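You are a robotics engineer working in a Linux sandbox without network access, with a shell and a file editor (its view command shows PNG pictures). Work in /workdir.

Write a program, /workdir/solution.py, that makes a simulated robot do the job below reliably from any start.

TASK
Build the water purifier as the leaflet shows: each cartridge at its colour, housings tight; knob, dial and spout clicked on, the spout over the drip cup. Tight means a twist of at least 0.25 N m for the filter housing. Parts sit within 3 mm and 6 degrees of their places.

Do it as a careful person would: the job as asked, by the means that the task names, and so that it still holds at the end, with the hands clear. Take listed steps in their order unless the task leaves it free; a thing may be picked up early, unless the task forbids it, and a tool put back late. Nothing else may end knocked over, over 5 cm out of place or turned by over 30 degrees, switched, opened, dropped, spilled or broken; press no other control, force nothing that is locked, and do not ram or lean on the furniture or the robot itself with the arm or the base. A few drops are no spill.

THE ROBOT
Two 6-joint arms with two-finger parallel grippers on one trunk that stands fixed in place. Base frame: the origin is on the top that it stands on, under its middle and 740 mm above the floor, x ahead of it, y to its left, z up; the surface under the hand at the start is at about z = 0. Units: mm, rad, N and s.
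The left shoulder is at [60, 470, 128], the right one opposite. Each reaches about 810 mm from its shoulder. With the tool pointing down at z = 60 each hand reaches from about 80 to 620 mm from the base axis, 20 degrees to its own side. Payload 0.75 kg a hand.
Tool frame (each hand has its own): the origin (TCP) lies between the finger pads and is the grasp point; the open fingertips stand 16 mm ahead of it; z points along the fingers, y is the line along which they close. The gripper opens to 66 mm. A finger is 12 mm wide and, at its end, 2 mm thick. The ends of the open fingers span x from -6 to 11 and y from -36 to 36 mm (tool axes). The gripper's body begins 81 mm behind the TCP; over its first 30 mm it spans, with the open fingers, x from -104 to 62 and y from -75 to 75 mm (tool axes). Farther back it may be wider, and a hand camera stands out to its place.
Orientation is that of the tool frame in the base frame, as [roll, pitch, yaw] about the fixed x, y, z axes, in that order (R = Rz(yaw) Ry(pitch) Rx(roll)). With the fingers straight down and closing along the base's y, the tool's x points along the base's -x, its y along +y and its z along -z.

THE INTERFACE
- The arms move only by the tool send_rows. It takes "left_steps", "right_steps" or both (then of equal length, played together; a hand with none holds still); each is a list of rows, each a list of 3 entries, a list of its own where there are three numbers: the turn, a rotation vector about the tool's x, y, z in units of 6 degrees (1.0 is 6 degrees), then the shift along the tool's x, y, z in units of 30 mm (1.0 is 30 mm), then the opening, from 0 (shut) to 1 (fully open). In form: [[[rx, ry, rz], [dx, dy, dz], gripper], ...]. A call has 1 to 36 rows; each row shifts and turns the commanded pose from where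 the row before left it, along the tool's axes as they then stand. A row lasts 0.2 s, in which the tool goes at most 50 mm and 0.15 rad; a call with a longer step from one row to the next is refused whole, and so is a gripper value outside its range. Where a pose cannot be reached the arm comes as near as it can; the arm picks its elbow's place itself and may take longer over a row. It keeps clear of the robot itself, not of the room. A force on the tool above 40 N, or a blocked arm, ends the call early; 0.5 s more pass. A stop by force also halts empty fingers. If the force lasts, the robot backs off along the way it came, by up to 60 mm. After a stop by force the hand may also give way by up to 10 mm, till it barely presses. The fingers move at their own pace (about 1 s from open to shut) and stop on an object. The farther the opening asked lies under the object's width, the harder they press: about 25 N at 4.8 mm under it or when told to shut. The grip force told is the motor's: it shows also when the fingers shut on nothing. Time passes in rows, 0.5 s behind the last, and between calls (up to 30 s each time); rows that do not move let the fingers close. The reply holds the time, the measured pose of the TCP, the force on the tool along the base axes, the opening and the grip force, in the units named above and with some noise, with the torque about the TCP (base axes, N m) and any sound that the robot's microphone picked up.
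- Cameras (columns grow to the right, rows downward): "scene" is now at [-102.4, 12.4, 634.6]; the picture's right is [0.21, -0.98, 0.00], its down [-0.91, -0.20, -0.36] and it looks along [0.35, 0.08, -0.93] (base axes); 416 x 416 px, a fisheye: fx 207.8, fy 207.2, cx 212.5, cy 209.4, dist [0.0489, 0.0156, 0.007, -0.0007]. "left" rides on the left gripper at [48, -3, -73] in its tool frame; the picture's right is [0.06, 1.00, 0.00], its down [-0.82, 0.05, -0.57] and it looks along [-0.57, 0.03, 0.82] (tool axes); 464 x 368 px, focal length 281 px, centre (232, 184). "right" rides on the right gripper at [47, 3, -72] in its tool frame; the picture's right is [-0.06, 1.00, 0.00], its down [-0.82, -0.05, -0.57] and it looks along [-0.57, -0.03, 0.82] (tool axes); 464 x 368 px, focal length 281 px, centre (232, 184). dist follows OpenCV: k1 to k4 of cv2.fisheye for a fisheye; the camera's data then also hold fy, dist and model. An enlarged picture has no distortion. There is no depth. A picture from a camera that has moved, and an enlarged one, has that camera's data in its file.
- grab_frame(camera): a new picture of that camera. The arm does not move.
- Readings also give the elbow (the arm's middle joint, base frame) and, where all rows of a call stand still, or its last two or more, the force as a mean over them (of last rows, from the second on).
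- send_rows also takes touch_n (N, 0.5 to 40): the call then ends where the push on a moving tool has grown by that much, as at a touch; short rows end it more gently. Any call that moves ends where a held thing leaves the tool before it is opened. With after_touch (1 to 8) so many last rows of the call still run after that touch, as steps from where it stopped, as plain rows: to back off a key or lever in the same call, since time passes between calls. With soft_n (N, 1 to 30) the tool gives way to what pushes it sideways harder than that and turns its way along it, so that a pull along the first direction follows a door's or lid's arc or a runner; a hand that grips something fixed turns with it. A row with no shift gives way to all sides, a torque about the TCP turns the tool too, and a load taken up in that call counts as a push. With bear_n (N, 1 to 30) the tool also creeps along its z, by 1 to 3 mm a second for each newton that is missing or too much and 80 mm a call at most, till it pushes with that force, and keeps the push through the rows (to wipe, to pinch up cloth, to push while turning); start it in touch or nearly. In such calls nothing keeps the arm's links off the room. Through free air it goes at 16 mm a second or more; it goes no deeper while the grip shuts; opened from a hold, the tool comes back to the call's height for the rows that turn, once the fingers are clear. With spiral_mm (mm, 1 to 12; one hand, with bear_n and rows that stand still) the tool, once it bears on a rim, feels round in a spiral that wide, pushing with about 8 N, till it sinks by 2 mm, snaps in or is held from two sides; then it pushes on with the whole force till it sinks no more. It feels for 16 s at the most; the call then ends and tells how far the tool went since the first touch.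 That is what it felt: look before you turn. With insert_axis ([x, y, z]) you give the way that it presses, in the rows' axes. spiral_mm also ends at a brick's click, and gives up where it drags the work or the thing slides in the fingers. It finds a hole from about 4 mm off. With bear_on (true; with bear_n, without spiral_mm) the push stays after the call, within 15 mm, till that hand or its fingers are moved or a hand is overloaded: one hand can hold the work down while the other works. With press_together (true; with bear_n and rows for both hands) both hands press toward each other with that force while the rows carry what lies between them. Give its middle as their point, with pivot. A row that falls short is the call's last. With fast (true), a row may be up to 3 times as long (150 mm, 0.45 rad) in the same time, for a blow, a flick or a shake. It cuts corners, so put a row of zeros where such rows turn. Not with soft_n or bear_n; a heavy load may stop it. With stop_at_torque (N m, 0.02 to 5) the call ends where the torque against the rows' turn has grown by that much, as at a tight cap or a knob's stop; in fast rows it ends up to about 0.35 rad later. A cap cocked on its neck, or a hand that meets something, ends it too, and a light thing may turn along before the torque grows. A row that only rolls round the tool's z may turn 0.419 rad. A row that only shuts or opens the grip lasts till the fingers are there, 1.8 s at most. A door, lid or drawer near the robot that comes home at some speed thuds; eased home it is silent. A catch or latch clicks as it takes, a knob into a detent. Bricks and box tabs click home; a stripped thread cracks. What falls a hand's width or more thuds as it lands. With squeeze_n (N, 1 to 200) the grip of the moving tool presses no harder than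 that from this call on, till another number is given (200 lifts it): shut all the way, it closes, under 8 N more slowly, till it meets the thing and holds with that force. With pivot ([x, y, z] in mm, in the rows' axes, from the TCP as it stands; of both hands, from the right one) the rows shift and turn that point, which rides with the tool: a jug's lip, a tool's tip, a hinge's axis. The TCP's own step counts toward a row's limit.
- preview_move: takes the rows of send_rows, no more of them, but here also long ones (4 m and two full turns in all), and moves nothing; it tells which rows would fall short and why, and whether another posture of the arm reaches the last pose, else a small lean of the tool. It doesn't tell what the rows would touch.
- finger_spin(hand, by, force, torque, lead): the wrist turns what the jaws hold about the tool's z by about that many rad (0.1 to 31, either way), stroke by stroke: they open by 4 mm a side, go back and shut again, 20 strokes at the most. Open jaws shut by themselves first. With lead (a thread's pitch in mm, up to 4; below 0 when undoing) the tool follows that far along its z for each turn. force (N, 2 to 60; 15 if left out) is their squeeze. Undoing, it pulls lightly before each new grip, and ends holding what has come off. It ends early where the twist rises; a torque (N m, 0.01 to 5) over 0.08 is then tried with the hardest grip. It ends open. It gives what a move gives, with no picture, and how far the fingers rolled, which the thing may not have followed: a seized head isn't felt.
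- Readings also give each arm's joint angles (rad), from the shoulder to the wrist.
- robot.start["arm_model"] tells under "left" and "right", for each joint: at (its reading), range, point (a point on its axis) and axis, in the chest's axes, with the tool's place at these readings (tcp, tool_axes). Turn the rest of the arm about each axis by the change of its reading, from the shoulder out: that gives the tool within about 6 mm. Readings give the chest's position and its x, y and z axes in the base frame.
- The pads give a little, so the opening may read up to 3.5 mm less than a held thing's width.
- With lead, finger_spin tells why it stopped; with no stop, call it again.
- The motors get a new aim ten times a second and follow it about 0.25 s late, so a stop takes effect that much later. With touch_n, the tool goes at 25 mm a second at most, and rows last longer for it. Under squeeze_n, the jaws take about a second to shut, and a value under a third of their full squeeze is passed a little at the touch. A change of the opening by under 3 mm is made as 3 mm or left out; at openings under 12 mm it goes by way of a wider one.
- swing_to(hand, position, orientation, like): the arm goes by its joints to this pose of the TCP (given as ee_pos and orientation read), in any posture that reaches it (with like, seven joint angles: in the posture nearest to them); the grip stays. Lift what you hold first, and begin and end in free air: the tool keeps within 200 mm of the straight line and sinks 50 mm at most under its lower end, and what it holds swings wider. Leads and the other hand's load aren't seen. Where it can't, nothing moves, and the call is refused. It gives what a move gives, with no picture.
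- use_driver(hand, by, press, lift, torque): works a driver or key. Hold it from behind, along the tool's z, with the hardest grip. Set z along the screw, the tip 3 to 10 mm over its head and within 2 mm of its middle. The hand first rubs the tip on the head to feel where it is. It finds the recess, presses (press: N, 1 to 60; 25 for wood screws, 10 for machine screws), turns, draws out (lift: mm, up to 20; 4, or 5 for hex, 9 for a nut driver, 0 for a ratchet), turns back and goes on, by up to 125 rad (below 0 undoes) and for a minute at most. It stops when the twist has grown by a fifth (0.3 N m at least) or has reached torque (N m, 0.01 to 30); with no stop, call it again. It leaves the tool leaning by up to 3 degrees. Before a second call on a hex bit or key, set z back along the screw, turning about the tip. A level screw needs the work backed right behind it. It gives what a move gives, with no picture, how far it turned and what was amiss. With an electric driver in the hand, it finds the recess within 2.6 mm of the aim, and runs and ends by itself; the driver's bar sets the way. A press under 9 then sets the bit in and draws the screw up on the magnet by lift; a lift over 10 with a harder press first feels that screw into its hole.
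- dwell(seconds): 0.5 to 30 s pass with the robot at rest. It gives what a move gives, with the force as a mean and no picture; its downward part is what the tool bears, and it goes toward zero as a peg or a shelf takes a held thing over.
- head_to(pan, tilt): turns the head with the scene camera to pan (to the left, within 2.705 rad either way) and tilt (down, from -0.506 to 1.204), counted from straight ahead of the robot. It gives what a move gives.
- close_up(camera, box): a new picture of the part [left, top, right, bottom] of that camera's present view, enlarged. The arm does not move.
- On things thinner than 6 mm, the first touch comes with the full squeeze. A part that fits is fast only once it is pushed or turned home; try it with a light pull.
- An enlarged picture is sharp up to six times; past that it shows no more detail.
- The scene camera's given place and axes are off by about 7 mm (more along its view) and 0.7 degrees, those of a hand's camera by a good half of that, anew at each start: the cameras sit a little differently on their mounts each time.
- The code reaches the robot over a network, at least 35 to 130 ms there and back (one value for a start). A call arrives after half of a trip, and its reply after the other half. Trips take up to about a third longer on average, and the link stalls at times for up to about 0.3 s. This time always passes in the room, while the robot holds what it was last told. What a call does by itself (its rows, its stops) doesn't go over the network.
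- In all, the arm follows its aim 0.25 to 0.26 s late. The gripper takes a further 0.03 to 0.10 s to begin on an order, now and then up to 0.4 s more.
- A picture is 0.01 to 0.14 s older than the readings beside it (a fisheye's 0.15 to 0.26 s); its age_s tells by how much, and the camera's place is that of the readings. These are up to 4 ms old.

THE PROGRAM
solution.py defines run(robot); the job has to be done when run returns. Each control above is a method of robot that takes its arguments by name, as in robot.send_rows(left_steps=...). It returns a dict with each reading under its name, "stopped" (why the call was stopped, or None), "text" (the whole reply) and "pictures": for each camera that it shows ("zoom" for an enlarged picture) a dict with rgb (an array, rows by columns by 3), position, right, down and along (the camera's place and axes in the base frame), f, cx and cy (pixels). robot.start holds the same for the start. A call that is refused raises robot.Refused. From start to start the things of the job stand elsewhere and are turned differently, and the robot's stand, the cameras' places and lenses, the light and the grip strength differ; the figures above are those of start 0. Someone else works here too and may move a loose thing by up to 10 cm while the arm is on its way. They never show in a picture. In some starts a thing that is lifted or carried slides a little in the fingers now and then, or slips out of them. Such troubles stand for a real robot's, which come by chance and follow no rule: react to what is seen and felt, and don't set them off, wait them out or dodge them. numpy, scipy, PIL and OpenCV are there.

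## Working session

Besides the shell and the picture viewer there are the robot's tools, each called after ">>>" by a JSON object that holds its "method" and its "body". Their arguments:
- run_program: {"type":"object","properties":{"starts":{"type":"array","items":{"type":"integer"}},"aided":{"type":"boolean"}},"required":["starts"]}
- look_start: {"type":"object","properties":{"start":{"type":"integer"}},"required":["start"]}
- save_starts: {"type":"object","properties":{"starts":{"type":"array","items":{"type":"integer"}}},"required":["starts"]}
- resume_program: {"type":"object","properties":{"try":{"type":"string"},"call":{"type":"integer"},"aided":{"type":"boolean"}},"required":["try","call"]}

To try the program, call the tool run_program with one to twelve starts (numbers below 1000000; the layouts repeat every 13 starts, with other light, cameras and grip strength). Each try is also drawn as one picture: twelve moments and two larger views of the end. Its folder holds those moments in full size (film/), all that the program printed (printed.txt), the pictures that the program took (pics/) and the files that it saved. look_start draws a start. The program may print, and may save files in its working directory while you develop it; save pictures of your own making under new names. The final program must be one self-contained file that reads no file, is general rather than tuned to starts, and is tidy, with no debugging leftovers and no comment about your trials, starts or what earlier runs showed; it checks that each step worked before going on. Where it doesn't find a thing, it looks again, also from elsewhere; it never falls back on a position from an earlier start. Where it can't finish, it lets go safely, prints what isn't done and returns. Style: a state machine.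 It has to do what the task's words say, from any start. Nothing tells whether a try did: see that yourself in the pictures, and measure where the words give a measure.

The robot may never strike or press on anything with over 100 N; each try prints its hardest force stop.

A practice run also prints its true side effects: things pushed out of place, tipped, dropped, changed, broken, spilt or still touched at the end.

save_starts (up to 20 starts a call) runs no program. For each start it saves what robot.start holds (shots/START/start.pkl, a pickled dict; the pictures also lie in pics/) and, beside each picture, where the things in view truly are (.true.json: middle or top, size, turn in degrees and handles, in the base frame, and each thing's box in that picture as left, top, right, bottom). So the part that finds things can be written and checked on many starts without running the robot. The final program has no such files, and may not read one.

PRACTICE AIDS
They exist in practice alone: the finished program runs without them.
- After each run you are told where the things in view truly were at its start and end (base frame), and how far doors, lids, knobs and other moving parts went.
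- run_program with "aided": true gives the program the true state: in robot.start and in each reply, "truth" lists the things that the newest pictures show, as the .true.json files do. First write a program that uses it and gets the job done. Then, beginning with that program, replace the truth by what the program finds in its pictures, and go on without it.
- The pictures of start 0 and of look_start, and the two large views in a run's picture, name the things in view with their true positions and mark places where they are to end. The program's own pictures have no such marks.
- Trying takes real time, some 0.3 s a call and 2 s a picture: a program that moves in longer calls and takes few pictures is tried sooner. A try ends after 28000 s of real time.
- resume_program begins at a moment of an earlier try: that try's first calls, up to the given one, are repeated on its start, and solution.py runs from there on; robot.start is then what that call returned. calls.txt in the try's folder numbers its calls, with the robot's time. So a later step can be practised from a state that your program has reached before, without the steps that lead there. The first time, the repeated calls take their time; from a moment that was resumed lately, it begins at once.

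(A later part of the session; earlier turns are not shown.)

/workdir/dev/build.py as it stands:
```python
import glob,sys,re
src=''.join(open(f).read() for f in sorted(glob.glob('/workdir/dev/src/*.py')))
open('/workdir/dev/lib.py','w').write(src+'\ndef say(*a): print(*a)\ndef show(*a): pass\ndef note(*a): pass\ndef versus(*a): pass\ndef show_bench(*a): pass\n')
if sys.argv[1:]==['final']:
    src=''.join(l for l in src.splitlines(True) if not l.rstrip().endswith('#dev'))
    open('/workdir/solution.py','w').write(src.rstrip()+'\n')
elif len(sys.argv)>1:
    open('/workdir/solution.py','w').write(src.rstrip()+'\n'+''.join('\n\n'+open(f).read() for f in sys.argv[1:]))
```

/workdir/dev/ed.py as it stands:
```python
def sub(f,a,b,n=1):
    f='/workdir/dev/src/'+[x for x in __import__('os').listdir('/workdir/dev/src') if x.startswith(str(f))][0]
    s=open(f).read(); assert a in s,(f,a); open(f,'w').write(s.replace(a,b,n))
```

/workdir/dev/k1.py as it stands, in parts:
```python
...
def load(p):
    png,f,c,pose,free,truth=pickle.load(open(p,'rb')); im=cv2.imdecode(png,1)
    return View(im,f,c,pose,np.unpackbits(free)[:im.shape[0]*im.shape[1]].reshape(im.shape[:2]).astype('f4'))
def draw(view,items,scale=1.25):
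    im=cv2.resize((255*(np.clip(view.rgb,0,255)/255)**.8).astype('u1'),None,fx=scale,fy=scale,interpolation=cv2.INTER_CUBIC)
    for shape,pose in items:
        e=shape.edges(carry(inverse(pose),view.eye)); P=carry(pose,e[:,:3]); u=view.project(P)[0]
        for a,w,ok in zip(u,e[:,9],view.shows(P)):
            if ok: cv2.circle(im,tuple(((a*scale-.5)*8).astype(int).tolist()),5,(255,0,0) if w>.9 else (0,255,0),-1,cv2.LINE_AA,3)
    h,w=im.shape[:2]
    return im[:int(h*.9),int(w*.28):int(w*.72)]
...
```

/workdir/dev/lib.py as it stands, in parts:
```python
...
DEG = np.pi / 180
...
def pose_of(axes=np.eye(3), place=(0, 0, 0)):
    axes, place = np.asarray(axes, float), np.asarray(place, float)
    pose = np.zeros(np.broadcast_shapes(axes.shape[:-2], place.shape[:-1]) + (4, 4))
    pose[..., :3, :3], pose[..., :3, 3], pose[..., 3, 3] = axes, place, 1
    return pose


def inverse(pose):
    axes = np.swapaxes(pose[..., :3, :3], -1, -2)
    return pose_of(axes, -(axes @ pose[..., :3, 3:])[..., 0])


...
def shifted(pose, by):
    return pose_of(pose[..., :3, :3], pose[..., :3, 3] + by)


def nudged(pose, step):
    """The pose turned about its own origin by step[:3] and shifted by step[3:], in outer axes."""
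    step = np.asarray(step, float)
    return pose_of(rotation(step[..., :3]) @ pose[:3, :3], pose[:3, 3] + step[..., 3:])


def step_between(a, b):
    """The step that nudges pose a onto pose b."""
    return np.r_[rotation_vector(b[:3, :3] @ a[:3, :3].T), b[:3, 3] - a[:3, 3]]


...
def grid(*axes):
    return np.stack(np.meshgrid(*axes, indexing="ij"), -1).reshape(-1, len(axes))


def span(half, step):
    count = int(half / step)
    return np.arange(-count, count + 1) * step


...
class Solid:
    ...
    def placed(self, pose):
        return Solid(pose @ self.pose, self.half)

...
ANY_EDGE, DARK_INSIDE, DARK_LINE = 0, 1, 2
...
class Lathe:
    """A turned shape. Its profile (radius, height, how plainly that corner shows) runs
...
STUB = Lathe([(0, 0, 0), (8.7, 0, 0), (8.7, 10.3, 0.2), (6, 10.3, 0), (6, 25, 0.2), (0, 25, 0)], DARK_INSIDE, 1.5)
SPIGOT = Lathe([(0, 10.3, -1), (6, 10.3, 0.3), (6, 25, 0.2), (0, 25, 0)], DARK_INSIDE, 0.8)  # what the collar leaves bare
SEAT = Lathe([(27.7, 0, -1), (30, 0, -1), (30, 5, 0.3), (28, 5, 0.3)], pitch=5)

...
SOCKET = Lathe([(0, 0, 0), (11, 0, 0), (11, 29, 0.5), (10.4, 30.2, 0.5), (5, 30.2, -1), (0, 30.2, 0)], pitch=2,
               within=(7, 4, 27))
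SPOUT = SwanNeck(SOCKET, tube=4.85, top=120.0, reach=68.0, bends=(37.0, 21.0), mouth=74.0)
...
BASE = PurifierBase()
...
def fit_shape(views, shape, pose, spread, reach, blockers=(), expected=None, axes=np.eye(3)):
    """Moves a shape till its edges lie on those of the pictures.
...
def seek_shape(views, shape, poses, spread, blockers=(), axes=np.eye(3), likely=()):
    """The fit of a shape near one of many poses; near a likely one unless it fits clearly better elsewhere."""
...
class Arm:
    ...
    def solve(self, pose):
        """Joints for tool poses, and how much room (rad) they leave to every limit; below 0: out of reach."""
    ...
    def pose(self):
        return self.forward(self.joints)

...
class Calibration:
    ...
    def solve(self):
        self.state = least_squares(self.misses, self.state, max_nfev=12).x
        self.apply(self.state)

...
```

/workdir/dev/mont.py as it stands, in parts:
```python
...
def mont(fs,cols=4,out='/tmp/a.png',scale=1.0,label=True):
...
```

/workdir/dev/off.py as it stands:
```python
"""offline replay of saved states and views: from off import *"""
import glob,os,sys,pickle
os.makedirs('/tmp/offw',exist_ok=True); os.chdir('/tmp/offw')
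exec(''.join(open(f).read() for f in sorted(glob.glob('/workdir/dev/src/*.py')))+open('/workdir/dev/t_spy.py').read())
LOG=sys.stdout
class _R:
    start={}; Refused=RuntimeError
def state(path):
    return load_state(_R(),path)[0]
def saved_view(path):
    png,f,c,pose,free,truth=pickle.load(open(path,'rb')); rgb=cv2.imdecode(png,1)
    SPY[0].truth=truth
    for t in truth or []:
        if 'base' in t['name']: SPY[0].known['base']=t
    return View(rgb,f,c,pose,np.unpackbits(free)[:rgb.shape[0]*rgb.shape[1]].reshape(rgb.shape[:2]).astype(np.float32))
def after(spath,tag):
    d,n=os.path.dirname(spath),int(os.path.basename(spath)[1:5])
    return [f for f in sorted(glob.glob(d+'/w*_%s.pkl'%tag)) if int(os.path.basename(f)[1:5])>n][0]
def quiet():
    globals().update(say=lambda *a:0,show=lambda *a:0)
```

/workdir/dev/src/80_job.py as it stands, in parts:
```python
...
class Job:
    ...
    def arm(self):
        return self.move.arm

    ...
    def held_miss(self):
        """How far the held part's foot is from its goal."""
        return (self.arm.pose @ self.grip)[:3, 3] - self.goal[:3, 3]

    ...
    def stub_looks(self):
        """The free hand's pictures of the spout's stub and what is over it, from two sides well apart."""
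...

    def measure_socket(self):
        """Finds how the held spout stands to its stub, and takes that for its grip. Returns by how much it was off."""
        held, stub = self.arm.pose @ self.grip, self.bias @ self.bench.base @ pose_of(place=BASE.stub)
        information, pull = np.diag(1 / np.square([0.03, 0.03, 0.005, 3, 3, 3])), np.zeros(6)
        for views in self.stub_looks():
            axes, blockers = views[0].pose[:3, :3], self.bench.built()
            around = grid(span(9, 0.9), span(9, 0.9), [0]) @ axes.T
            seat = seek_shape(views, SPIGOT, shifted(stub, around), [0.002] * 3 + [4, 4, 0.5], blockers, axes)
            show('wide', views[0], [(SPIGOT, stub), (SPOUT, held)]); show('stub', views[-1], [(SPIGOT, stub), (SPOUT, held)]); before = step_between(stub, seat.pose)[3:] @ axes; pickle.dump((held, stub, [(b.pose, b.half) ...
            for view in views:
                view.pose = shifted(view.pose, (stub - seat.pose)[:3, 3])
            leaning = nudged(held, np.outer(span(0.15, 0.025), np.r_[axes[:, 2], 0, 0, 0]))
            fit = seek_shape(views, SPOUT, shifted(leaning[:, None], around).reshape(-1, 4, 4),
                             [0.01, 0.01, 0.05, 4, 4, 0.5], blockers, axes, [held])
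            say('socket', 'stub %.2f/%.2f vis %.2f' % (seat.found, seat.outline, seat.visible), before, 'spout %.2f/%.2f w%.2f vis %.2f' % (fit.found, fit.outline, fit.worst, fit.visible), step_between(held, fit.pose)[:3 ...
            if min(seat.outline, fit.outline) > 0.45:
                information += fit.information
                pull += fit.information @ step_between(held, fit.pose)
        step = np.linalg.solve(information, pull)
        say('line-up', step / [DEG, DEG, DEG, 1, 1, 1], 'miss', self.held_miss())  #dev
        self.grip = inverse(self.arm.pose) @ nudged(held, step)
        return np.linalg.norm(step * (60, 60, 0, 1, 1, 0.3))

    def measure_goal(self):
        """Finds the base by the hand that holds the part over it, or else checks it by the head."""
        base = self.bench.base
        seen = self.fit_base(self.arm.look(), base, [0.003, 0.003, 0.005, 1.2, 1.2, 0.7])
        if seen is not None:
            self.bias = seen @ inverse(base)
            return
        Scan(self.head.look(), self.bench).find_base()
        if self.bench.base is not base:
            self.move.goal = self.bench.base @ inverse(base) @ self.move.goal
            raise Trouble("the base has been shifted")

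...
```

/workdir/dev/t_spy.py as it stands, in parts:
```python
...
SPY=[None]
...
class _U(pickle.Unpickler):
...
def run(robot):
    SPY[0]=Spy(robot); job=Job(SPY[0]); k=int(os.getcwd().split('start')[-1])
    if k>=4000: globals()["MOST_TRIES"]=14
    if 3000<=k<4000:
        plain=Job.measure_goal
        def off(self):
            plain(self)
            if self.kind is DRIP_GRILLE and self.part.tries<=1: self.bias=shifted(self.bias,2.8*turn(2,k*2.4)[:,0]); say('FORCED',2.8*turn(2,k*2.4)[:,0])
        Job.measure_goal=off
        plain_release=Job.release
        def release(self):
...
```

View /tmp/a.png

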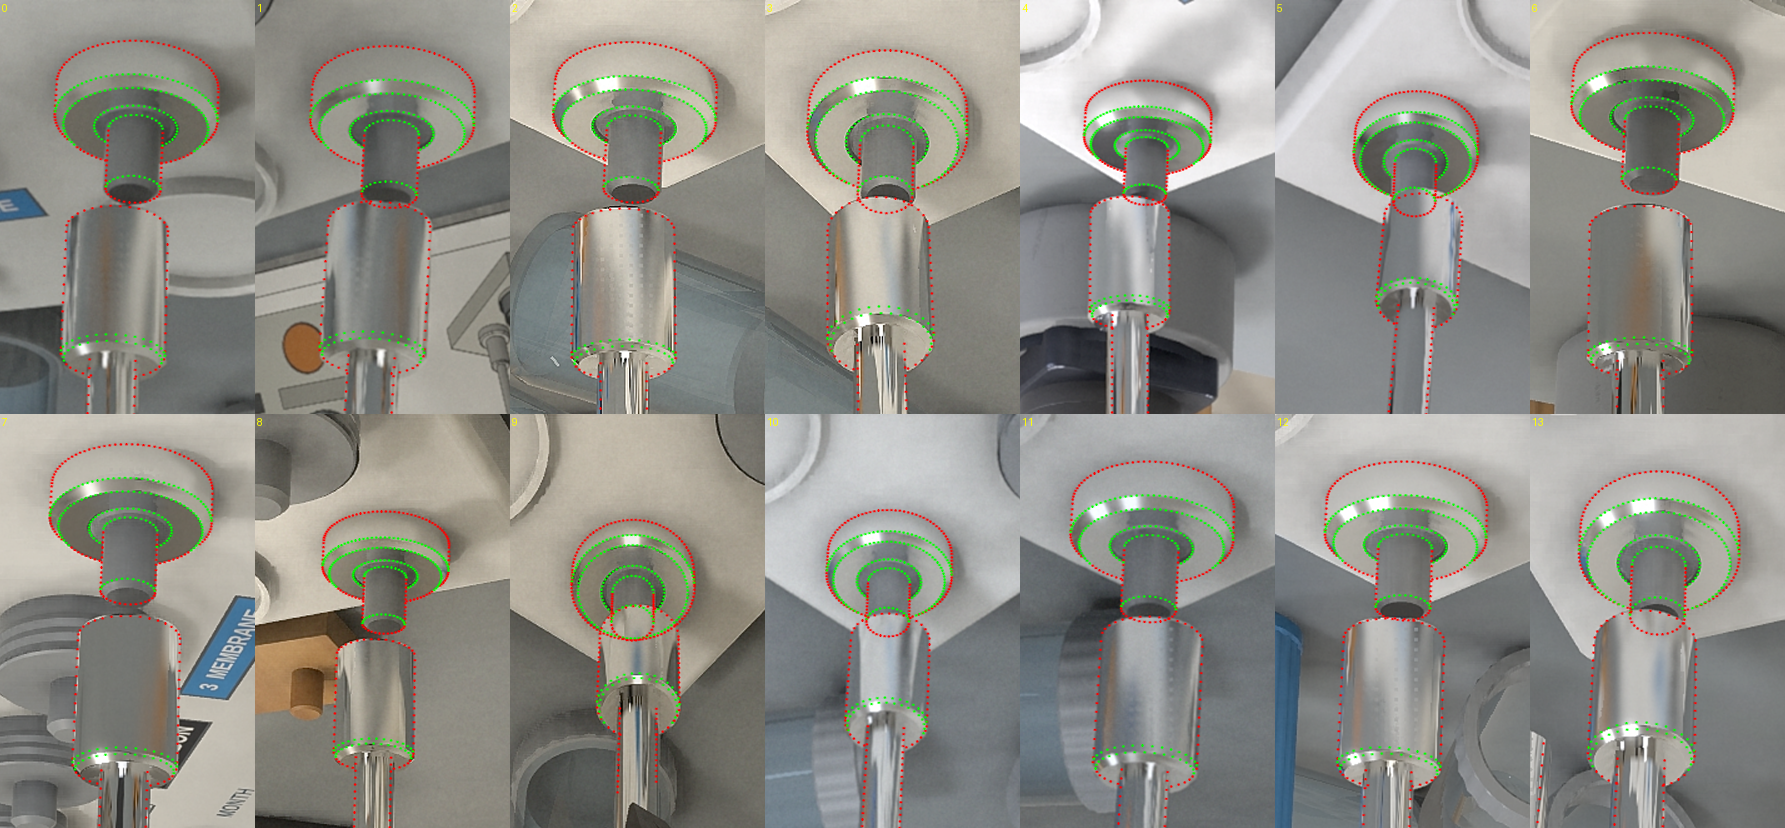

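```bash
cd /workdir/dev; cat > e.py <<'EOF'
from ed import sub
s=open('src/80_job.py').read()
a=s.index('    def measure_socket(self):'); b=s.index('    def measure_goal(self')
s=s[:a]+'''    def measure_socket(self):
        """Finds how the held spout stands to its stub, and takes that for its grip. Returns by how much it was off."""
        stub = self.bias @ self.bench.base @ pose_of(place=BASE.stub)
        information, pull = np.diag(1 / np.square([0.03, 0.03, 0.005, 3, 3, 3])), np.zeros(6)
        built = [solid for solid in self.bench.built() if np.linalg.norm((solid.pose - stub)[:2, 3]) > 20]
        for views in self.stub_looks():
            held, axes = self.arm.pose @ self.grip, views[0].pose[:3, :3]
            around = grid(span(9, 0.9), span(9, 0.9), [0]) @ axes.T
            blockers = built + [solid.placed(held) for solid in SOCKET.solids]
            seat = seek_shape(views, STUB_IN_COLLAR, shifted(stub, around), [0.002] * 3 + [3, 3, 0.5], blockers, axes, [stub])
            spigot = fit_shape(views[-1:], SPIGOT, seat.pose, [0.002] * 3 + [0.2, 0.1, 0.1], 1.0, blockers, axes=axes)
            show('wide', views[0], [(SPIGOT, stub), (SPOUT, held)]); show('stub', views[-1], [(SPIGOT, stub), (SPOUT, held)]); before = step_between(stub, seat.pose)[3:] @ axes; pickle.dump((held, stub, [(b.pose, b.half) for b in built]), open('k%04d.pkl' % SPY[0].n, 'wb'))  #dev
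            for view in views:
                view.pose = shifted(view.pose, (stub - spigot.pose)[:3, 3])
            leaning = nudged(held, np.outer(span(0.15, 0.025), np.r_[axes[:, 2], 0, 0, 0]))
            fit = seek_shape(views, SPOUT, shifted(leaning[:, None], around).reshape(-1, 4, 4),
                             [0.01, 0.01, 0.05, 4, 4, 0.5], built, axes, [held])
            say('socket', 'stub %.2f/%.2f vis %.2f' % (seat.found, seat.outline, seat.visible), before, step_between(seat.pose, spigot.pose)[3:] @ axes, 'spout %.2f/%.2f vis %.2f' % (fit.found, fit.outline, fit.visible), step_between(held, fit.pose)[:3] @ axes / DEG, step_between(held, fit.pose)[3:] @ axes); show('socket', views[-1], [(SPOUT, fit.pose), (STUB_IN_COLLAR, stub)])  #dev
            if min(seat.found, fit.outline) > 0.45:
                information += fit.information
                pull += fit.information @ step_between(held, fit.pose)
        step = np.linalg.solve(information, pull)
        say('line-up', step / [DEG, DEG, DEG, 1, 1, 1], 'miss', self.held_miss())  #dev
        self.grip = inverse(self.arm.pose) @ nudged(self.arm.pose @ self.grip, step)
        return np.linalg.norm(step * (60, 60, 0, 1, 1, 0.3))

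'''+s[b:]
open('src/80_job.py','w').write(s)
sub(20,'''SPIGOT = Lathe([(0, 10.3, -1), (6, 10.3, 0.3), (6, 25, 0.2), (0, 25, 0)], DARK_INSIDE, 0.8)  # what the collar leaves bare
''','''SPIGOT = Lathe([(0, 10.3, -1), (6, 10.3, -1), (6, 23.5, -1), (0, 23.5, -1)], pitch=0.8)  # what the collar leaves bare
STUB_IN_COLLAR = Lathe([(0, 0, 0), (18, 0, 0), (18, 8, 0.5), (16, 10, 0.5), (9.2, 10, 0.7), (6, 10.3, 0.3), (6, 25, 0.2),
                        (0, 25, 0)], pitch=1.2)
''')
EOF
python3 e.py && python3 build.py t_spy.py && python3 undef.py; cat > k2.py <<'EOF'
from off import *
import glob,pickle,sys
from mont import mont
exec(open('/workdir/dev/k1.py').read().split("COLLARED=")[0].split('from mont import mont')[1])
say0=say
ims=[]; plain=show
def show(tag,view,items):
    if tag=='socket': ims.append(draw(view,items))
def say(*a):
    if not str(a[0]).startswith('   seek'): say0(*a)
for d in sorted(glob.glob('/workdir/runs/%s_start*'%sys.argv[1])):
    ks=sorted(glob.glob(d+'/k*.pkl'))[:int(sys.argv[2])]
    for i in range(0,len(ks)-1,2):
        sp=[s for s in sorted(glob.glob(d+'/s*_line_up.pkl')) if s.split('/')[-1][1:5]<ks[i][-8:-4]][-1]
        job=state(sp); held,stub,_=pickle.load(open(ks[i],'rb'))
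        job.grip=inverse(job.arm.pose)@held
        job.stub_looks=lambda:([load(d+'/w%s_%s.pkl'%(k[-8:-4],t)) for t in('wide','stub')] for k in ks[i:i+2])
        print(d[-4:]); job.measure_socket()
mont(ims,7)
EOF
python3 k2.py 054 2 | sed 's/  */ /g'
```

```text
unused ['io', 'load_state', 'run', 'sys']
1010
 seek 0.64 0.45 0.64 0.64 0.64 0.17 0.64 0.13 0.21 0.18 0.64 0.20
 seek 0.61 0.40 0.61 0.62 0.61 0.61 0.62 0.61 0.62 0.48 0.59 0.61
socket stub 0.64/0.64 vis 1.00 [ 0.84 -1.78 -0.28] [-0.46 -0.01 -0. ] spout 0.57/0.61 vis 0.44 [ 0.15 -0.01 -0.8 ] [-2.29 0.14 0.01]
 seek 0.61 0.61 0.61 0.61 0.61 0.26 0.44 0.17 0.23 0.26 0.25 0.12
 seek 0.59 0.47 0.59 0.57 0.49 0.49 0.58 0.59 0.59 0.44 0.58 0.59
socket stub 0.61/0.61 vis 0.97 [ 1.14 -0.87 -0.15] [ 0.06 0. -0. ] spout 0.53/0.59 vis 0.46 [0.62 0.81 0.98] [-0.89 -1.75 0.21]
line-up [ 1.41 0.31 0.21 -2.29 0.3 -0.56] miss [-0.56 -0.77 23.9 ]
1012
 seek 0.65 0.53 0.65 0.65 0.65 0.65 0.65 0.24 0.65 0.64 0.32 0.26
 seek 0.71 0.53 0.69 0.71 0.56 0.64 0.71 0.69 0.56 0.56 0.56 0.56
socket stub 0.67/0.65 vis 0.98 [-1.34 -1.59 0.17] [0.52 0.01 0. ] spout 0.66/0.71 vis 0.51 [-1.17 -0.99 -2.83] [-2.37 0.86 0.8 ]
 seek 0.67 0.41 0.66 0.66 0.31 0.66 0.67 0.67 0.22 0.25 0.26 0.27
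 seek 0.67 0.53 0.71 0.71 0.71 0.66 0.63 0.65 0.67 0.71 0.58 0.71
socket stub 0.68/0.67 vis 0.93 [-1.74 -1.71 0.35] [0.54 0. 0. ] spout 0.64/0.67 vis 0.57 [-1.03 -0.72 -2.71] [-2.35 1.21 0.59]
line-up [-2.41 1.62 0.73 -0.77 -2.75 0.35] miss [ 0.4 0.42 23.37]
1014
 seek 0.64 0.64 0.64 0.64 0.64 0.64 0.34 0.64 0.22 0.25 0.52 0.45
 seek 0.71 0.47 0.70 0.70 0.67 0.69 0.69 0.68 0.69 0.71 0.58 0.60
socket stub 0.62/0.64 vis 0.97 [-1.23 -0.52 0.34] [-0.01 0. 0. ] spout 0.67/0.71 vis 0.64 [ 0.73 -1.34 -2.38] [-3.49 -3.31 -0.12]
 seek 0.62 0.37 0.62 0.62 0.62 0.40 0.63 0.62 0.31 0.62 0.50 0.22
 seek 0.68 0.46 0.64 0.68 0.67 0.68 0.67 0.67 0.67 0.64 0.67 0.64
socket stub 0.66/0.62 vis 0.92 [ 2.81 -0.36 0.51] [-0.09 0. 0. ] spout 0.65/0.68 vis 0.67 [ 0.8 -0.87 2.75] [ 3.82 -2.06 -0.12]
line-up [ 3.24 -1.22 -1.43 2.91 5.13 -0.99] miss [-0.9 -0. 21.07]
1015
 seek 0.75 0.33 0.75 0.75 0.75 0.32 0.75 0.26 0.75 0.39 0.31 0.33
 seek 0.67 0.58 0.67 0.66 0.66 0.66 0.34 0.39 0.66 0.66 0.52 0.33
socket stub 0.69/0.75 vis 1.00 [-2.79 -1.61 0.32] [0.36 0. 0. ] spout 0.60/0.67 vis 0.48 [ 0.5 0.21 -1.81] [ 0.37 -0.32 -0.39]
 seek 0.70 0.37 0.70 0.70 0.70 0.70 0.70 0.70 0.69 0.70 0.27 0.23
 seek 0.58 0.57 0.58 0.59 0.58 0.58 0.59 0.40 0.55 0.55 0.46 0.47
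socket stub 0.70/0.70 vis 1.00 [-0.56 -2.06 -0.42] [ 0.09 0. -0. ] spout 0.54/0.58 vis 0.51 [-0.22 0.93 -1.15] [ 0.09 -0.14 -0.26]
line-up [ 1.54 0.85 0.53 0.21 -0.23 -0.42] miss [ 0.23 2.45 24.18]
1016
 seek 0.71 0.72 0.71 0.71 0.71 0.71 0.28 0.71 0.71 0.23 0.14 0.17
 seek 0.65 0.45 0.65 0.44 0.50 0.65 0.65 0.50 0.65 0.64 0.50 0.49
socket stub 0.68/0.72 vis 0.95 [0.57 0.97 0.4 ] [-0.03 -0. 0. ] spout 0.60/0.65 vis 0.46 [ 0.08 0.24 -0.92] [-2.19 0.66 0.16]
 seek 0.60 0.45 0.60 0.60 0.41 0.39 0.60 0.60 0.24 0.28 0.22 0.27
 seek 0.63 0.58 0.63 0.64 0.67 0.67 0.64 0.50 0.67 0.58 0.63 0.66
socket stub 0.60/0.60 vis 0.76 [-1.76 -1.29 0.08] [ 0.38 -0. -0. ] spout 0.60/0.63 vis 0.68 [ 1.62 0.33 -0.66] [ 1.11 -1.33 0.03]
line-up [ 0.94 1.22 0.01 -0.98 3.36 2.14] miss [ 0.4 0.17 23.98]
1018
 seek 0.63 0.58 0.63 0.33 0.63 0.22 0.63 0.24 0.63 0.63 0.25 0.25
 seek 0.53 0.55 0.52 0.53 0.56 0.53 0.55 0.54 0.46 0.53 0.54 0.53
socket stub 0.62/0.63 vis 0.88 [-1.35 -0.58 0.14] [0.01 0. 0. ] spout 0.54/0.55 vis 0.64 [-0.1 -0.1 1.24] [ 1.09 -0.47 -0.15]
 seek 0.67 0.67 0.67 0.66 0.67 0.26 0.67 0.67 0.19 0.67 0.22 0.28
 seek 0.62 0.60 0.59 0.59 0.62 0.59 0.62 0.59 0.44 0.43 0.62 0.44
socket stub 0.65/0.67 vis 0.93 [-0.57 -0.58 0.7 ] [-0.02 -0. 0. ] spout 0.59/0.62 vis 0.53 [-0.06 0.41 0.64] [ 1.24 0.29 -0.35]
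line-up [ 0.29 -0.91 -0.52 -0.14 1.82 0.8 ] miss [ 0.03 -0.33 21.73]
1019
 seek 0.66 0.67 0.66 0.66 0.24 0.53 0.16 0.66 0.21 0.66 0.23 0.32
 seek 0.56 0.55 0.56 0.56 0.52 0.45 0.52 0.56 0.51 0.40 0.44 0.58
socket stub 0.67/0.67 vis 0.96 [ 0.21 -1.24 0.59] [-0.12 -0. -0. ] spout 0.52/0.56 vis 0.50 [ 0.26 -0.75 0.35] [-1.21 -0.18 -0.29]
 seek 0.78 0.78 0.78 0.78 0.78 0.24 0.30 0.33 0.22 0.25 0.78 0.46
 seek 0.68 0.42 0.68 0.68 0.68 0.67 0.68 0.68 0.44 0.68 0.69 0.39
socket stub 0.73/0.78 vis 0.90 [ 0.06 -0.59 0.54] [-0.03 -0. 0. ] spout 0.64/0.68 vis 0.55 [ 0.34 -2.09 1.44] [-2.19 0.02 -0.04]
line-up [-0.41 -0.43 -1.97 0.13 -2.79 -1.02] miss [-0.28 -0.12 22.92]Traceback (most recent call last):
  File "/workdir/dev/k2.py", line 19, in <module>
    mont(ims,7)
    ~~~~^^^^^^^
  File "/workdir/dev/mont.py", line 6, in mont
    w=max(m.width for m in ims);h=max(m.height for m in ims)
ValueError: max() iterable argument is empty
```

```bash
cd /workdir/dev; sed -i 's/    if k>=4000: globals()\["MOST_TRIES"\]=14/    if k>=1000: globals()["MOST_TRIES"]=14 if k>=4000 else 7/' t_spy.py; python3 build.py t_spy.py
```

```text
(no output)
```

>>> {"method": "run_program", "body": {"starts": [1014,1016,1027,1023,1028,1031], "aided": true}}

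```text
start 1014: the program ran to its end; ended at 304 s after 185 calls; force stops 0; side effects: none; picture: runs/055_start1014/film.png
truly, at the start (base frame, mm): purifier base middle [273.0, 33.0, 28.0], turned 156.0 degrees; sealing ring middle [377.0, 315.0, 17.0], turned -79.0 degrees; sediment cartridge middle [318.0, -372.0, 48.0], turned -26.0 degrees; sealing ring middle [360.0, 403.0, 17.0], turned -79.0 degrees; carbon cartridge middle [261.0, -470.0, 48.0], turned -103.0 degrees; sealing ring middle [343.0, 492.0, 17.0], turned -79.0 degrees; membrane cartridge middle [395.0, -259.0, 48.0], turned 60.0 degrees; spout collar middle [248.0, 264.0, 5.0], turned -68.0 degrees; drip cup middle [196.0, -228.0, 11.0], turned 112.0 degrees; drip grille middle [494.0, 448.0, 5.0], turned -50.0 degrees; filter housing middle [464.0, -160.0, 29.0], turned -14.0 degrees; filter housing middle [493.0, -298.0, 57.0], turned -85.0 degrees; filter housing middle [445.0, -403.0, 29.0], turned -160.0 degrees; swan-neck spout middle [313.0, -147.0, 73.0], turned -104.0 degrees; flow knob middle [80.0, -260.0, 10.0], turned 38.0 degrees; month dial middle [193.0, -303.0, 7.0], turned 97.0 degrees
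truly, at the end (base frame, mm): purifier base middle [273.0, 33.0, 28.0], turned 156.0 degrees; sealing ring middle [377.0, 315.0, 17.0], turned -79.0 degrees; sediment cartridge middle [318.0, -372.0, 48.0], turned -26.0 degrees; sealing ring middle [360.0, 403.0, 17.0], turned -79.0 degrees; carbon cartridge middle [261.0, -470.0, 48.0], turned -103.0 degrees; sealing ring middle [343.0, 492.0, 17.0], turned -79.0 degrees; membrane cartridge middle [395.0, -259.0, 48.0], turned 60.0 degrees; spout collar middle [143.0, 53.0, 31.0], turned 48.0 degrees; drip cup middle [196.0, -228.0, 11.0], turned 112.0 degrees; drip grille middle [494.0, 448.0, 5.0], turned -50.0 degrees; filter housing middle [464.0, -160.0, 29.0], turned -14.0 degrees; filter housing middle [493.0, -298.0, 57.0], turned -85.0 degrees; filter housing middle [445.0, -403.0, 29.0], turned -160.0 degrees; swan-neck spout middle [156.0, 82.0, 99.0], turned 156.0 degrees; flow knob middle [80.0, -260.0, 10.0], turned 38.0 degrees; month dial middle [193.0, -303.0, 7.0], turned 97.0 degrees
the purifier is built

start 1016: the program ran to its end; ended at 276 s after 166 calls; force stops 0; side effects: none; picture: runs/055_start1016/film.png
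truly, at the start (base frame, mm): purifier base middle [301.0, -6.0, 28.0], turned -94.0 degrees; sealing ring middle [339.0, 240.0, 17.0], turned -92.0 degrees; sediment cartridge middle [306.0, -378.0, 48.0], turned -127.0 degrees; sealing ring middle [343.0, 330.0, 17.0], turned -92.0 degrees; carbon cartridge middle [278.0, -508.0, 48.0], turned -112.0 degrees; sealing ring middle [346.0, 419.0, 17.0], turned -92.0 degrees; membrane cartridge middle [378.0, -318.0, 48.0], turned 9.0 degrees; spout collar middle [437.0, 26.0, 5.0], turned 36.0 degrees; drip cup middle [158.0, -49.0, 11.0], turned -156.0 degrees; drip grille middle [160.0, 108.0, 5.0], turned -17.0 degrees; filter housing middle [368.0, -227.0, 57.0], turned -88.0 degrees; filter housing middle [486.0, -342.0, 29.0], turned 0.0 degrees; filter housing middle [524.0, -465.0, 29.0], turned 176.0 degrees; swan-neck spout middle [210.0, -223.0, 73.0], turned -97.0 degrees; flow knob middle [335.0, -463.0, 10.0], turned -86.0 degrees; month dial middle [85.0, -239.0, 7.0], turned -165.0 degrees
truly, at the end (base frame, mm): purifier base middle [301.0, -6.0, 28.0], turned -94.0 degrees; sealing ring middle [339.0, 240.0, 17.0], turned -92.0 degrees; sediment cartridge middle [306.0, -378.0, 48.0], turned -127.0 degrees; sealing ring middle [343.0, 330.0, 17.0], turned -92.0 degrees; carbon cartridge middle [278.0, -508.0, 48.0], turned -112.0 degrees; sealing ring middle [346.0, 419.0, 17.0], turned -92.0 degrees; membrane cartridge middle [378.0, -318.0, 48.0], turned 9.0 degrees; spout collar middle [325.0, -135.0, 31.0], turned -68.0 degrees; drip cup middle [158.0, -49.0, 11.0], turned -156.0 degrees; drip grille middle [160.0, 108.0, 5.0], turned -17.0 degrees; filter housing middle [368.0, -227.0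, 57.0], turned -88.0 degrees; filter housing middle [486.0, -342.0, 29.0], turned 0.0 degrees; filter housing middle [524.0, -465.0, 29.0], turned 176.0 degrees; swan-neck spout middle [294.0, -132.0, 99.0], turned -95.0 degrees; flow knob middle [335.0, -463.0, 10.0], turned -86.0 degrees; month dial middle [85.0, -239.0, 7.0], turned -165.0 degrees
the purifier is built

start 1027: the program ran to its end; ended at 286 s after 168 calls; force stops 0; side effects: none; picture: runs/055_start1027/film.png
truly, at the start (base frame, mm): purifier base middle [273.0, 33.0, 28.0], turned 156.0 degrees; sealing ring middle [377.0, 315.0, 17.0], turned -79.0 degrees; sediment cartridge middle [318.0, -372.0, 48.0], turned -26.0 degrees; sealing ring middle [360.0, 403.0, 17.0], turned -79.0 degrees; carbon cartridge middle [261.0, -470.0, 48.0], turned -103.0 degrees; sealing ring middle [343.0, 492.0, 17.0], turned -79.0 degrees; membrane cartridge middle [395.0, -259.0, 48.0], turned 60.0 degrees; spout collar middle [248.0, 264.0, 5.0], turned -68.0 degrees; drip cup middle [196.0, -228.0, 11.0], turned 112.0 degrees; drip grille middle [494.0, 448.0, 5.0], turned -50.0 degrees; filter housing middle [464.0, -160.0, 29.0], turned -14.0 degrees; filter housing middle [493.0, -298.0, 57.0], turned -85.0 degrees; filter housing middle [445.0, -403.0, 29.0], turned -160.0 degrees; swan-neck spout middle [313.0, -147.0, 73.0], turned -104.0 degrees; flow knob middle [80.0, -260.0, 10.0], turned 38.0 degrees; month dial middle [193.0, -303.0, 7.0], turned 97.0 degrees
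truly, at the end (base frame, mm): purifier base middle [273.0, 33.0, 28.0], turned 156.0 degrees; sealing ring middle [377.0, 315.0, 17.0], turned -79.0 degrees; sediment cartridge middle [318.0, -372.0, 48.0], turned -26.0 degrees; sealing ring middle [360.0, 403.0, 17.0], turned -79.0 degrees; carbon cartridge middle [261.0, -470.0, 48.0], turned -103.0 degrees; sealing ring middle [343.0, 492.0, 17.0], turned -79.0 degrees; membrane cartridge middle [395.0, -259.0, 48.0], turned 60.0 degrees; spout collar middle [143.0, 52.0, 31.0], turned 56.0 degrees; drip cup middle [196.0, -228.0, 11.0], turned 112.0 degrees; drip grille middle [494.0, 448.0, 5.0], turned -50.0 degrees; filter housing middle [464.0, -160.0, 29.0], turned -14.0 degrees; filter housing middle [493.0, -298.0, 57.0], turned -85.0 degrees; filter housing middle [445.0, -403.0, 29.0], turned -160.0 degrees; swan-neck spout middle [155.0, 81.0, 99.0], turned 156.0 degrees; flow knob middle [80.0, -260.0, 10.0], turned 38.0 degrees; month dial middle [193.0, -303.0, 7.0], turned 97.0 degrees
the purifier is built

start 1023: the program ran to its end; ended at 359 s after 237 calls; force stops 0; side effects: none; picture: runs/055_start1023/film.png
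truly, at the start (base frame, mm): purifier base middle [327.0, -36.0, 28.0], turned 3.0 degrees; sealing ring middle [423.0, 181.0, 17.0], turned -95.0 degrees; sediment cartridge middle [316.0, -404.0, 48.0], turned -72.0 degrees; sealing ring middle [431.0, 271.0, 17.0], turned -95.0 degrees; carbon cartridge middle [255.0, -433.0, 48.0], turned -88.0 degrees; sealing ring middle [440.0, 361.0, 17.0], turned -95.0 degrees; membrane cartridge middle [317.0, -298.0, 48.0], turned 81.0 degrees; spout collar middle [310.0, 142.0, 5.0], turned 127.0 degrees; drip cup middle [235.0, -280.0, 11.0], turned -179.0 degrees; drip grille middle [223.0, 337.0, 5.0], turned -138.0 degrees; filter housing middle [346.0, -171.0, 57.0], turned -97.0 degrees; filter housing middle [422.0, -318.0, 29.0], turned -98.0 degrees; filter housing middle [405.0, -482.0, 29.0], turned -176.0 degrees; swan-neck spout middle [229.0, -182.0, 73.0], turned -103.0 degrees; flow knob middle [513.0, -340.0, 10.0], turned -134.0 degrees; month dial middle [136.0, -244.0, 7.0], turned -30.0 degrees
truly, at the end (base frame, mm): purifier base middle [327.0, -36.0, 28.0], turned 3.0 degrees; sealing ring middle [423.0, 181.0, 17.0], turned -95.0 degrees; sediment cartridge middle [316.0, -404.0, 48.0], turned -72.0 degrees; sealing ring middle [431.0, 271.0, 17.0], turned -95.0 degrees; carbon cartridge middle [255.0, -433.0, 48.0], turned -88.0 degrees; sealing ring middle [440.0, 361.0, 17.0], turned -95.0 degrees; membrane cartridge middle [317.0, -298.0, 48.0], turned 81.0 degrees; spout collar middle [453.0, 5.0, 31.0], turned -153.0 degrees; drip cup middle [235.0, -280.0, 11.0], turned -179.0 degrees; drip grille middle [223.0, 337.0, 5.0], turned -138.0 degrees; filter housing middle [346.0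, -171.0, 57.0], turned -97.0 degrees; filter housing middle [422.0, -318.0, 29.0], turned -98.0 degrees; filter housing middle [405.0, -482.0, 29.0], turned -176.0 degrees; swan-neck spout middle [456.0, -26.0, 99.0], turned 7.0 degrees; flow knob middle [513.0, -340.0, 10.0], turned -134.0 degrees; month dial middle [136.0, -244.0, 7.0], turned -30.0 degrees
setback: the right arm was stopped: stopped in row 5 (right hand): the force on the tool changed by as much as was asked; the commanded pose now lies on the row's line, as far along as the tool got
setback: the right arm was stopped: stopped in row 4 (right hand): the force on the tool changed by as much as was asked; the commanded pose now lies on the row's line, as far along as the tool got
the purifier is built

start 1028: the program ran to its end; ended at 472 s after 222 calls; force stops 0; side effects: none; picture: runs/055_start1028/film.png
truly, at the start (base frame, mm): purifier base middle [243.0, -9.0, 28.0], turned 87.0 degrees; sealing ring middle [394.0, 170.0, 17.0], turned -93.0 degrees; sediment cartridge middle [324.0, -387.0, 48.0], turned -77.0 degrees; sealing ring middle [399.0, 260.0, 17.0], turned -93.0 degrees; carbon cartridge middle [311.0, -448.0, 48.0], turned -93.0 degrees; sealing ring middle [405.0, 350.0, 17.0], turned -93.0 degrees; membrane cartridge middle [344.0, -317.0, 48.0], turned 93.0 degrees; spout collar middle [487.0, -50.0, 5.0], turned 112.0 degrees; drip cup middle [196.0, -439.0, 11.0], turned 104.0 degrees; drip grille middle [504.0, 209.0, 5.0], turned -167.0 degrees; filter housing middle [457.0, -195.0, 29.0], turned 67.0 degrees; filter housing middle [453.0, -311.0, 29.0], turned 4.0 degrees; filter housing middle [415.0, -480.0, 29.0], turned 157.0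 degrees; swan-neck spout middle [291.0, -237.0, 73.0], turned -80.0 degrees; flow knob middle [476.0, -382.0, 10.0], turned 127.0 degrees; month dial middle [126.0, -290.0, 7.0], turned 80.0 degrees
truly, at the end (base frame, mm): purifier base middle [243.0, -9.0, 28.0], turned 87.0 degrees; sealing ring middle [394.0, 170.0, 17.0], turned -93.0 degrees; sediment cartridge middle [324.0, -387.0, 48.0], turned -77.0 degrees; sealing ring middle [399.0, 260.0, 17.0], turned -93.0 degrees; carbon cartridge middle [311.0, -448.0, 48.0], turned -93.0 degrees; sealing ring middle [405.0, 350.0, 17.0], turned -93.0 degrees; membrane cartridge middle [344.0, -317.0, 48.0], turned 93.0 degrees; spout collar middle [216.0, 120.0, 31.0], turned 9.0 degrees; drip cup middle [196.0, -439.0, 11.0], turned 104.0 degrees; drip grille middle [504.0, 209.0, 5.0], turned -167.0 degrees; filter housing middle [457.0, -195.0, 29.0], turned 67.0 degrees; filter housing middle [453.0, -311.0, 29.0], turned 4.0 degrees; filter housing middle [415.0, -480.0, 29.0], turned 157.0 degrees; swan-neck spout middle [270.0, 185.0, 27.0], turned 78.0 degrees; flow knob middle [476.0, -382.0, 10.0], turned 127.0 degrees; month dial middle [126.0, -290.0, 7.0], turned 80.0 degrees
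setback: the left arm was stopped: stopped in row 5 (left hand): the held thing left the tool; the commanded pose is now the measured one
setback: the left arm was stopped: stopped in row 6 (left hand): the held thing left the tool; the commanded pose is now the measured one
setback: a straight move leaves the arm's reach
setback: no hand can bring the spout to its place
setback: the spout is not to be seen
not done: spout

start 1031: the program ran to its end; ended at 327 s after 190 calls; force stops 0; side effects: none; picture: runs/055_start1031/film.png
truly, at the start (base frame, mm): purifier base middle [368.0, -38.0, 28.0], turned -89.0 degrees; sealing ring middle [353.0, 227.0, 17.0], turned -79.0 degrees; sediment cartridge middle [333.0, -438.0, 48.0], turned -56.0 degrees; sealing ring middle [336.0, 315.0, 17.0], turned -79.0 degrees; carbon cartridge middle [370.0, -507.0, 48.0], turned -167.0 degrees; sealing ring middle [319.0, 404.0, 17.0], turned -79.0 degrees; membrane cartridge middle [347.0, -369.0, 48.0], turned -92.0 degrees; spout collar middle [227.0, 102.0, 5.0], turned 127.0 degrees; drip cup middle [171.0, -83.0, 11.0], turned 148.0 degrees; drip grille middle [448.0, 306.0, 5.0], turned 99.0 degrees; filter housing middle [582.0, -209.0, 29.0], turned -19.0 degrees; filter housing middle [448.0, -290.0, 29.0], turned -119.0 degrees; filter housing middle [478.0, -428.0, 57.0], turned -86.0 degrees; swan-neck spout middle [270.0, -289.0, 73.0], turned -93.0 degrees; flow knob middle [243.0, -137.0, 10.0], turned 95.0 degrees; month dial middle [134.0, -207.0, 7.0], turned 164.0 degrees
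truly, at the end (base frame, mm): purifier base middle [368.0, -38.0, 28.0], turned -89.0 degrees; sealing ring middle [353.0, 227.0, 17.0], turned -79.0 degrees; sediment cartridge middle [333.0, -438.0, 48.0], turned -56.0 degrees; sealing ring middle [336.0, 315.0, 17.0], turned -79.0 degrees; carbon cartridge middle [370.0, -507.0, 48.0], turned -167.0 degrees; sealing ring middle [319.0, 404.0, 17.0], turned -79.0 degrees; membrane cartridge middle [347.0, -369.0, 48.0], turned -92.0 degrees; spout collar middle [405.0, -164.0, 31.0], turned 116.0 degrees; drip cup middle [171.0, -83.0, 11.0], turned 148.0 degrees; drip grille middle [448.0, 306.0, 5.0], turned 99.0 degrees; filter housing middle [582.0, -209.0, 29.0], turned -19.0 degrees; filter housing middle [448.0, -290.0, 29.0], turned -119.0 degrees; filter housing middle [478.0, -428.0, 57.0], turned -86.0 degrees; swan-neck spout middle [374.0, -164.0, 99.0], turned -90.0 degrees; flow knob middle [243.0, -137.0, 10.0], turned 95.0 degrees; month dial middle [134.0, -207.0, 7.0], turned 164.0 degrees
setback: the spout collar is not in the fingers
the purifier is built
```

```bash
cd /workdir/dev; for d in ../runs/055_start*; do echo "== $d"; sed -n '/PLAN spout [lr]/,$p' $d/log.txt | grep "^PLAN\|^pair\|^line-up\|^down\|TROUBLE\|^centred\|   !" | sed 's/  */ /g' | cut -c1-150 | head -22; done
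```

```text
== ../runs/055_start1014
PLAN spout right merit 1.06 (array([137.85, 54.41]), np.float64(64.58957539494497)) leans 12 14 from [ 342.33 -152.37 11.87] truth [-1.6 -0.8 -0.6 3.5
centred 1.4 [ 0.38 0.25 18.72]
pair [0.97 0.97] [[324.0, 154.0, 177.0], [-41.0, 301.0, 260.0]] 0.869202054599359
line-up [-0.12 -0.44 0.2 0.22 0.35 1.03] miss [ 1.33 1. 18.36]
centred 0.7 [-0.06 0.4 15.37]
down to 5 [-0.67 -3.19 4.15] [0.0, -1.7, -2.6]
down to 2 [-0.69 -2.61 1.86] [-2.5, -7.9, -4.8]
PLAN spout left merit 1.29 seat leans 42 37 from [134.28 51.6 37.77] truth [-1.8 -2.9 -0.7 5.1 5. ]
 ! 180 None ['heard: snap']
== ../runs/055_start1016
PLAN spout right merit 2.11 seat leans 3 0 from [ 244.61 -223.88 12.04] truth [ 2.9 -0.4 -0.4 3.3 4. ]
centred 0.4 [-0.01 -0.21 22.63]
pair [0.47 0.88] [[169.0, 318.0, 173.0], [-127.0, 196.0, 325.0]] 0.795493765875935
line-up [-1.08 -0.95 0.18 -0.59 -0.22 3.74] miss [-1.15 -0.41 23.52]
centred 0.7 [-0.27 0.49 19.42]
down to 8 [-0.13 -0.31 8.52] [-1.4, -0.8, -2.1]
down to 4 [-0.13 -0.46 5.61] [-1.9, -0.5, -1.0]
down to 4 [-0.02 -0.4 4.39] [-1.9, -2.0, -2.2]
 ! 161 None ['heard: snap']
== ../runs/055_start1023
PLAN spout right merit 1.27 seat leans 28 24 from [ 269.82 -193.9 11.75] truth [-0.3 2. -0.9 3.7 4. ]
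 ! 158 stopped in row 5 (right hand): the force on the tool changed by as much as was asked; the commanded pose now lies on the row's line, as far alo
TROUBLE line_up the right arm was stopped: stopped in row 5 (right hand): the force on the tool changed by as much as was asked; the commanded pose no
 ! 173 stopped in row 4 (right hand): the force on the tool changed by as much as was asked; the commanded pose now lies on the row's line, as far alo
TROUBLE line_up the right arm was stopped: stopped in row 4 (right hand): the force on the tool changed by as much as was asked; the commanded pose no
centred 6.2 [-1.13 -0.47 16.95]
pair [0.95 0.93] [[80.0, 268.0, 134.0], [-230.0, 159.0, 134.0]] 0.898867841055148
line-up [-0.49 -0.44 0.07 -0.85 -0.18 0.92] miss [-1.57 -0.7 15.71]
centred 0.3 [ 0.1 0.24 19.19]
down to 8 [ 1.46 0.86 17.19] [-11.8, -11.2, -4.3]
down to 8 [ 1.37 -0.09 17.42] [-11.8, -12.5, -4.8]
centred 4.9 [ 0.52 0.23 16.54]
down to 8 [ 0.99 2.95 16.51] [9.7, 8.7, 10.0]
centred 4.2 [-1.93 -1. 16.97]
 ! 228 stopped in row 6 (right hand): the force on the tool changed by as much as was asked; the commanded pose now lies on the row's line, as far alo
down to 8 [ 0.08 -0.57 5.58] [-12.6, -12.0, -5.4]
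down to 4 [0.02 0.14 1.62] [8.9, 9.5, 3.6]
 ! 232 None ['heard: snap']
== ../runs/055_start1027
PLAN spout right merit 1.05 (array([141.43, 54.12]), np.float64(64.61070673135191)) leans 12 14 from [ 345.88 -152.47 11.87] truth [-1.7 -0.5 -0.6 3.5
centred 1.1 [ 0.34 0.23 18.95]
pair [0.97 0.97] [[323.0, 156.0, 176.0], [-42.0, 301.0, 260.0]] 0.8696016493246093
line-up [ 1.57 -0.34 -0.54 -0.53 0.92 -0.77] miss [ 0.22 1.26 20.5 ]
centred 1.3 [ 0.11 0.06 14.68]
down to 5 [0.74 1.33 2.8 ] [3.3, 13.6, 3.1]
down to 2 [ 0.47 1.7 -1.13] [3.2, 14.1, 3.4]
PLAN spout left merit 1.28 seat leans 42 37 from [137.18 50.16 38.03] truth [-1.9 -3. -0.4 5. 4. ]
 ! 163 None ['heard: snap']
== ../runs/055_start1028
PLAN spout right merit 1.61 (array([217.87, 120.99]), np.float64(85.18937109227488)) leans 13 16 from [ 328.19 -230.36 12.22] truth [-1.2 -0.7 -0.1 3.
TROUBLE line_up a straight move leaves the arm's reach
PLAN spout left merit -7.76 seat leans 49 85 from [289.61 109.25 13.85] truth [ 2.4 -9.3 -19.5 94.3 113. ]
TROUBLE plan no hand can bring the spout to its place
TROUBLE search the spout is not to be seen
PLAN spout left merit -7.75 seat leans 49 85 from [289.7 109.5 13.89] truth [ 2.5 -9. -19.4 94.3 113. ]
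== ../runs/055_start1031
PLAN spout right merit 2.13 seat leans 3 0 from [ 296.5 -287.4 12.48] truth [0.4 1.2 0.4 2.8 4. ]
centred 0.7 [-0.02 0.47 22.54]
pair [0.28 0.95] [[103.0, 344.0, 177.0], [-191.0, 202.0, 137.0]] 0.8016433631912316
line-up [ 0.49 0.12 0.16 -2.21 3.04 0.27] miss [ 1.51 1.64 25.59]
centred 0.6 [-0.52 0.21 22.88]
pair [0.28 0.95] [[103.0, 344.0, 177.0], [-191.0, 202.0, 137.0]] 0.8016433631912316
line-up [ 0.41 0.14 -0.23 0.1 0.38 0.31] miss [-1.23 -0.2 23.48]
centred 1.7 [-0.34 0.18 17.36]
down to 8 [-0.1 -0.26 8.47] [-2.7, -2.3, -2.0]
down to 4 [ 0.41 -0.15 4.47] [0.8, 0.7, -0.6]
 ! 185 None ['heard: snap']
```

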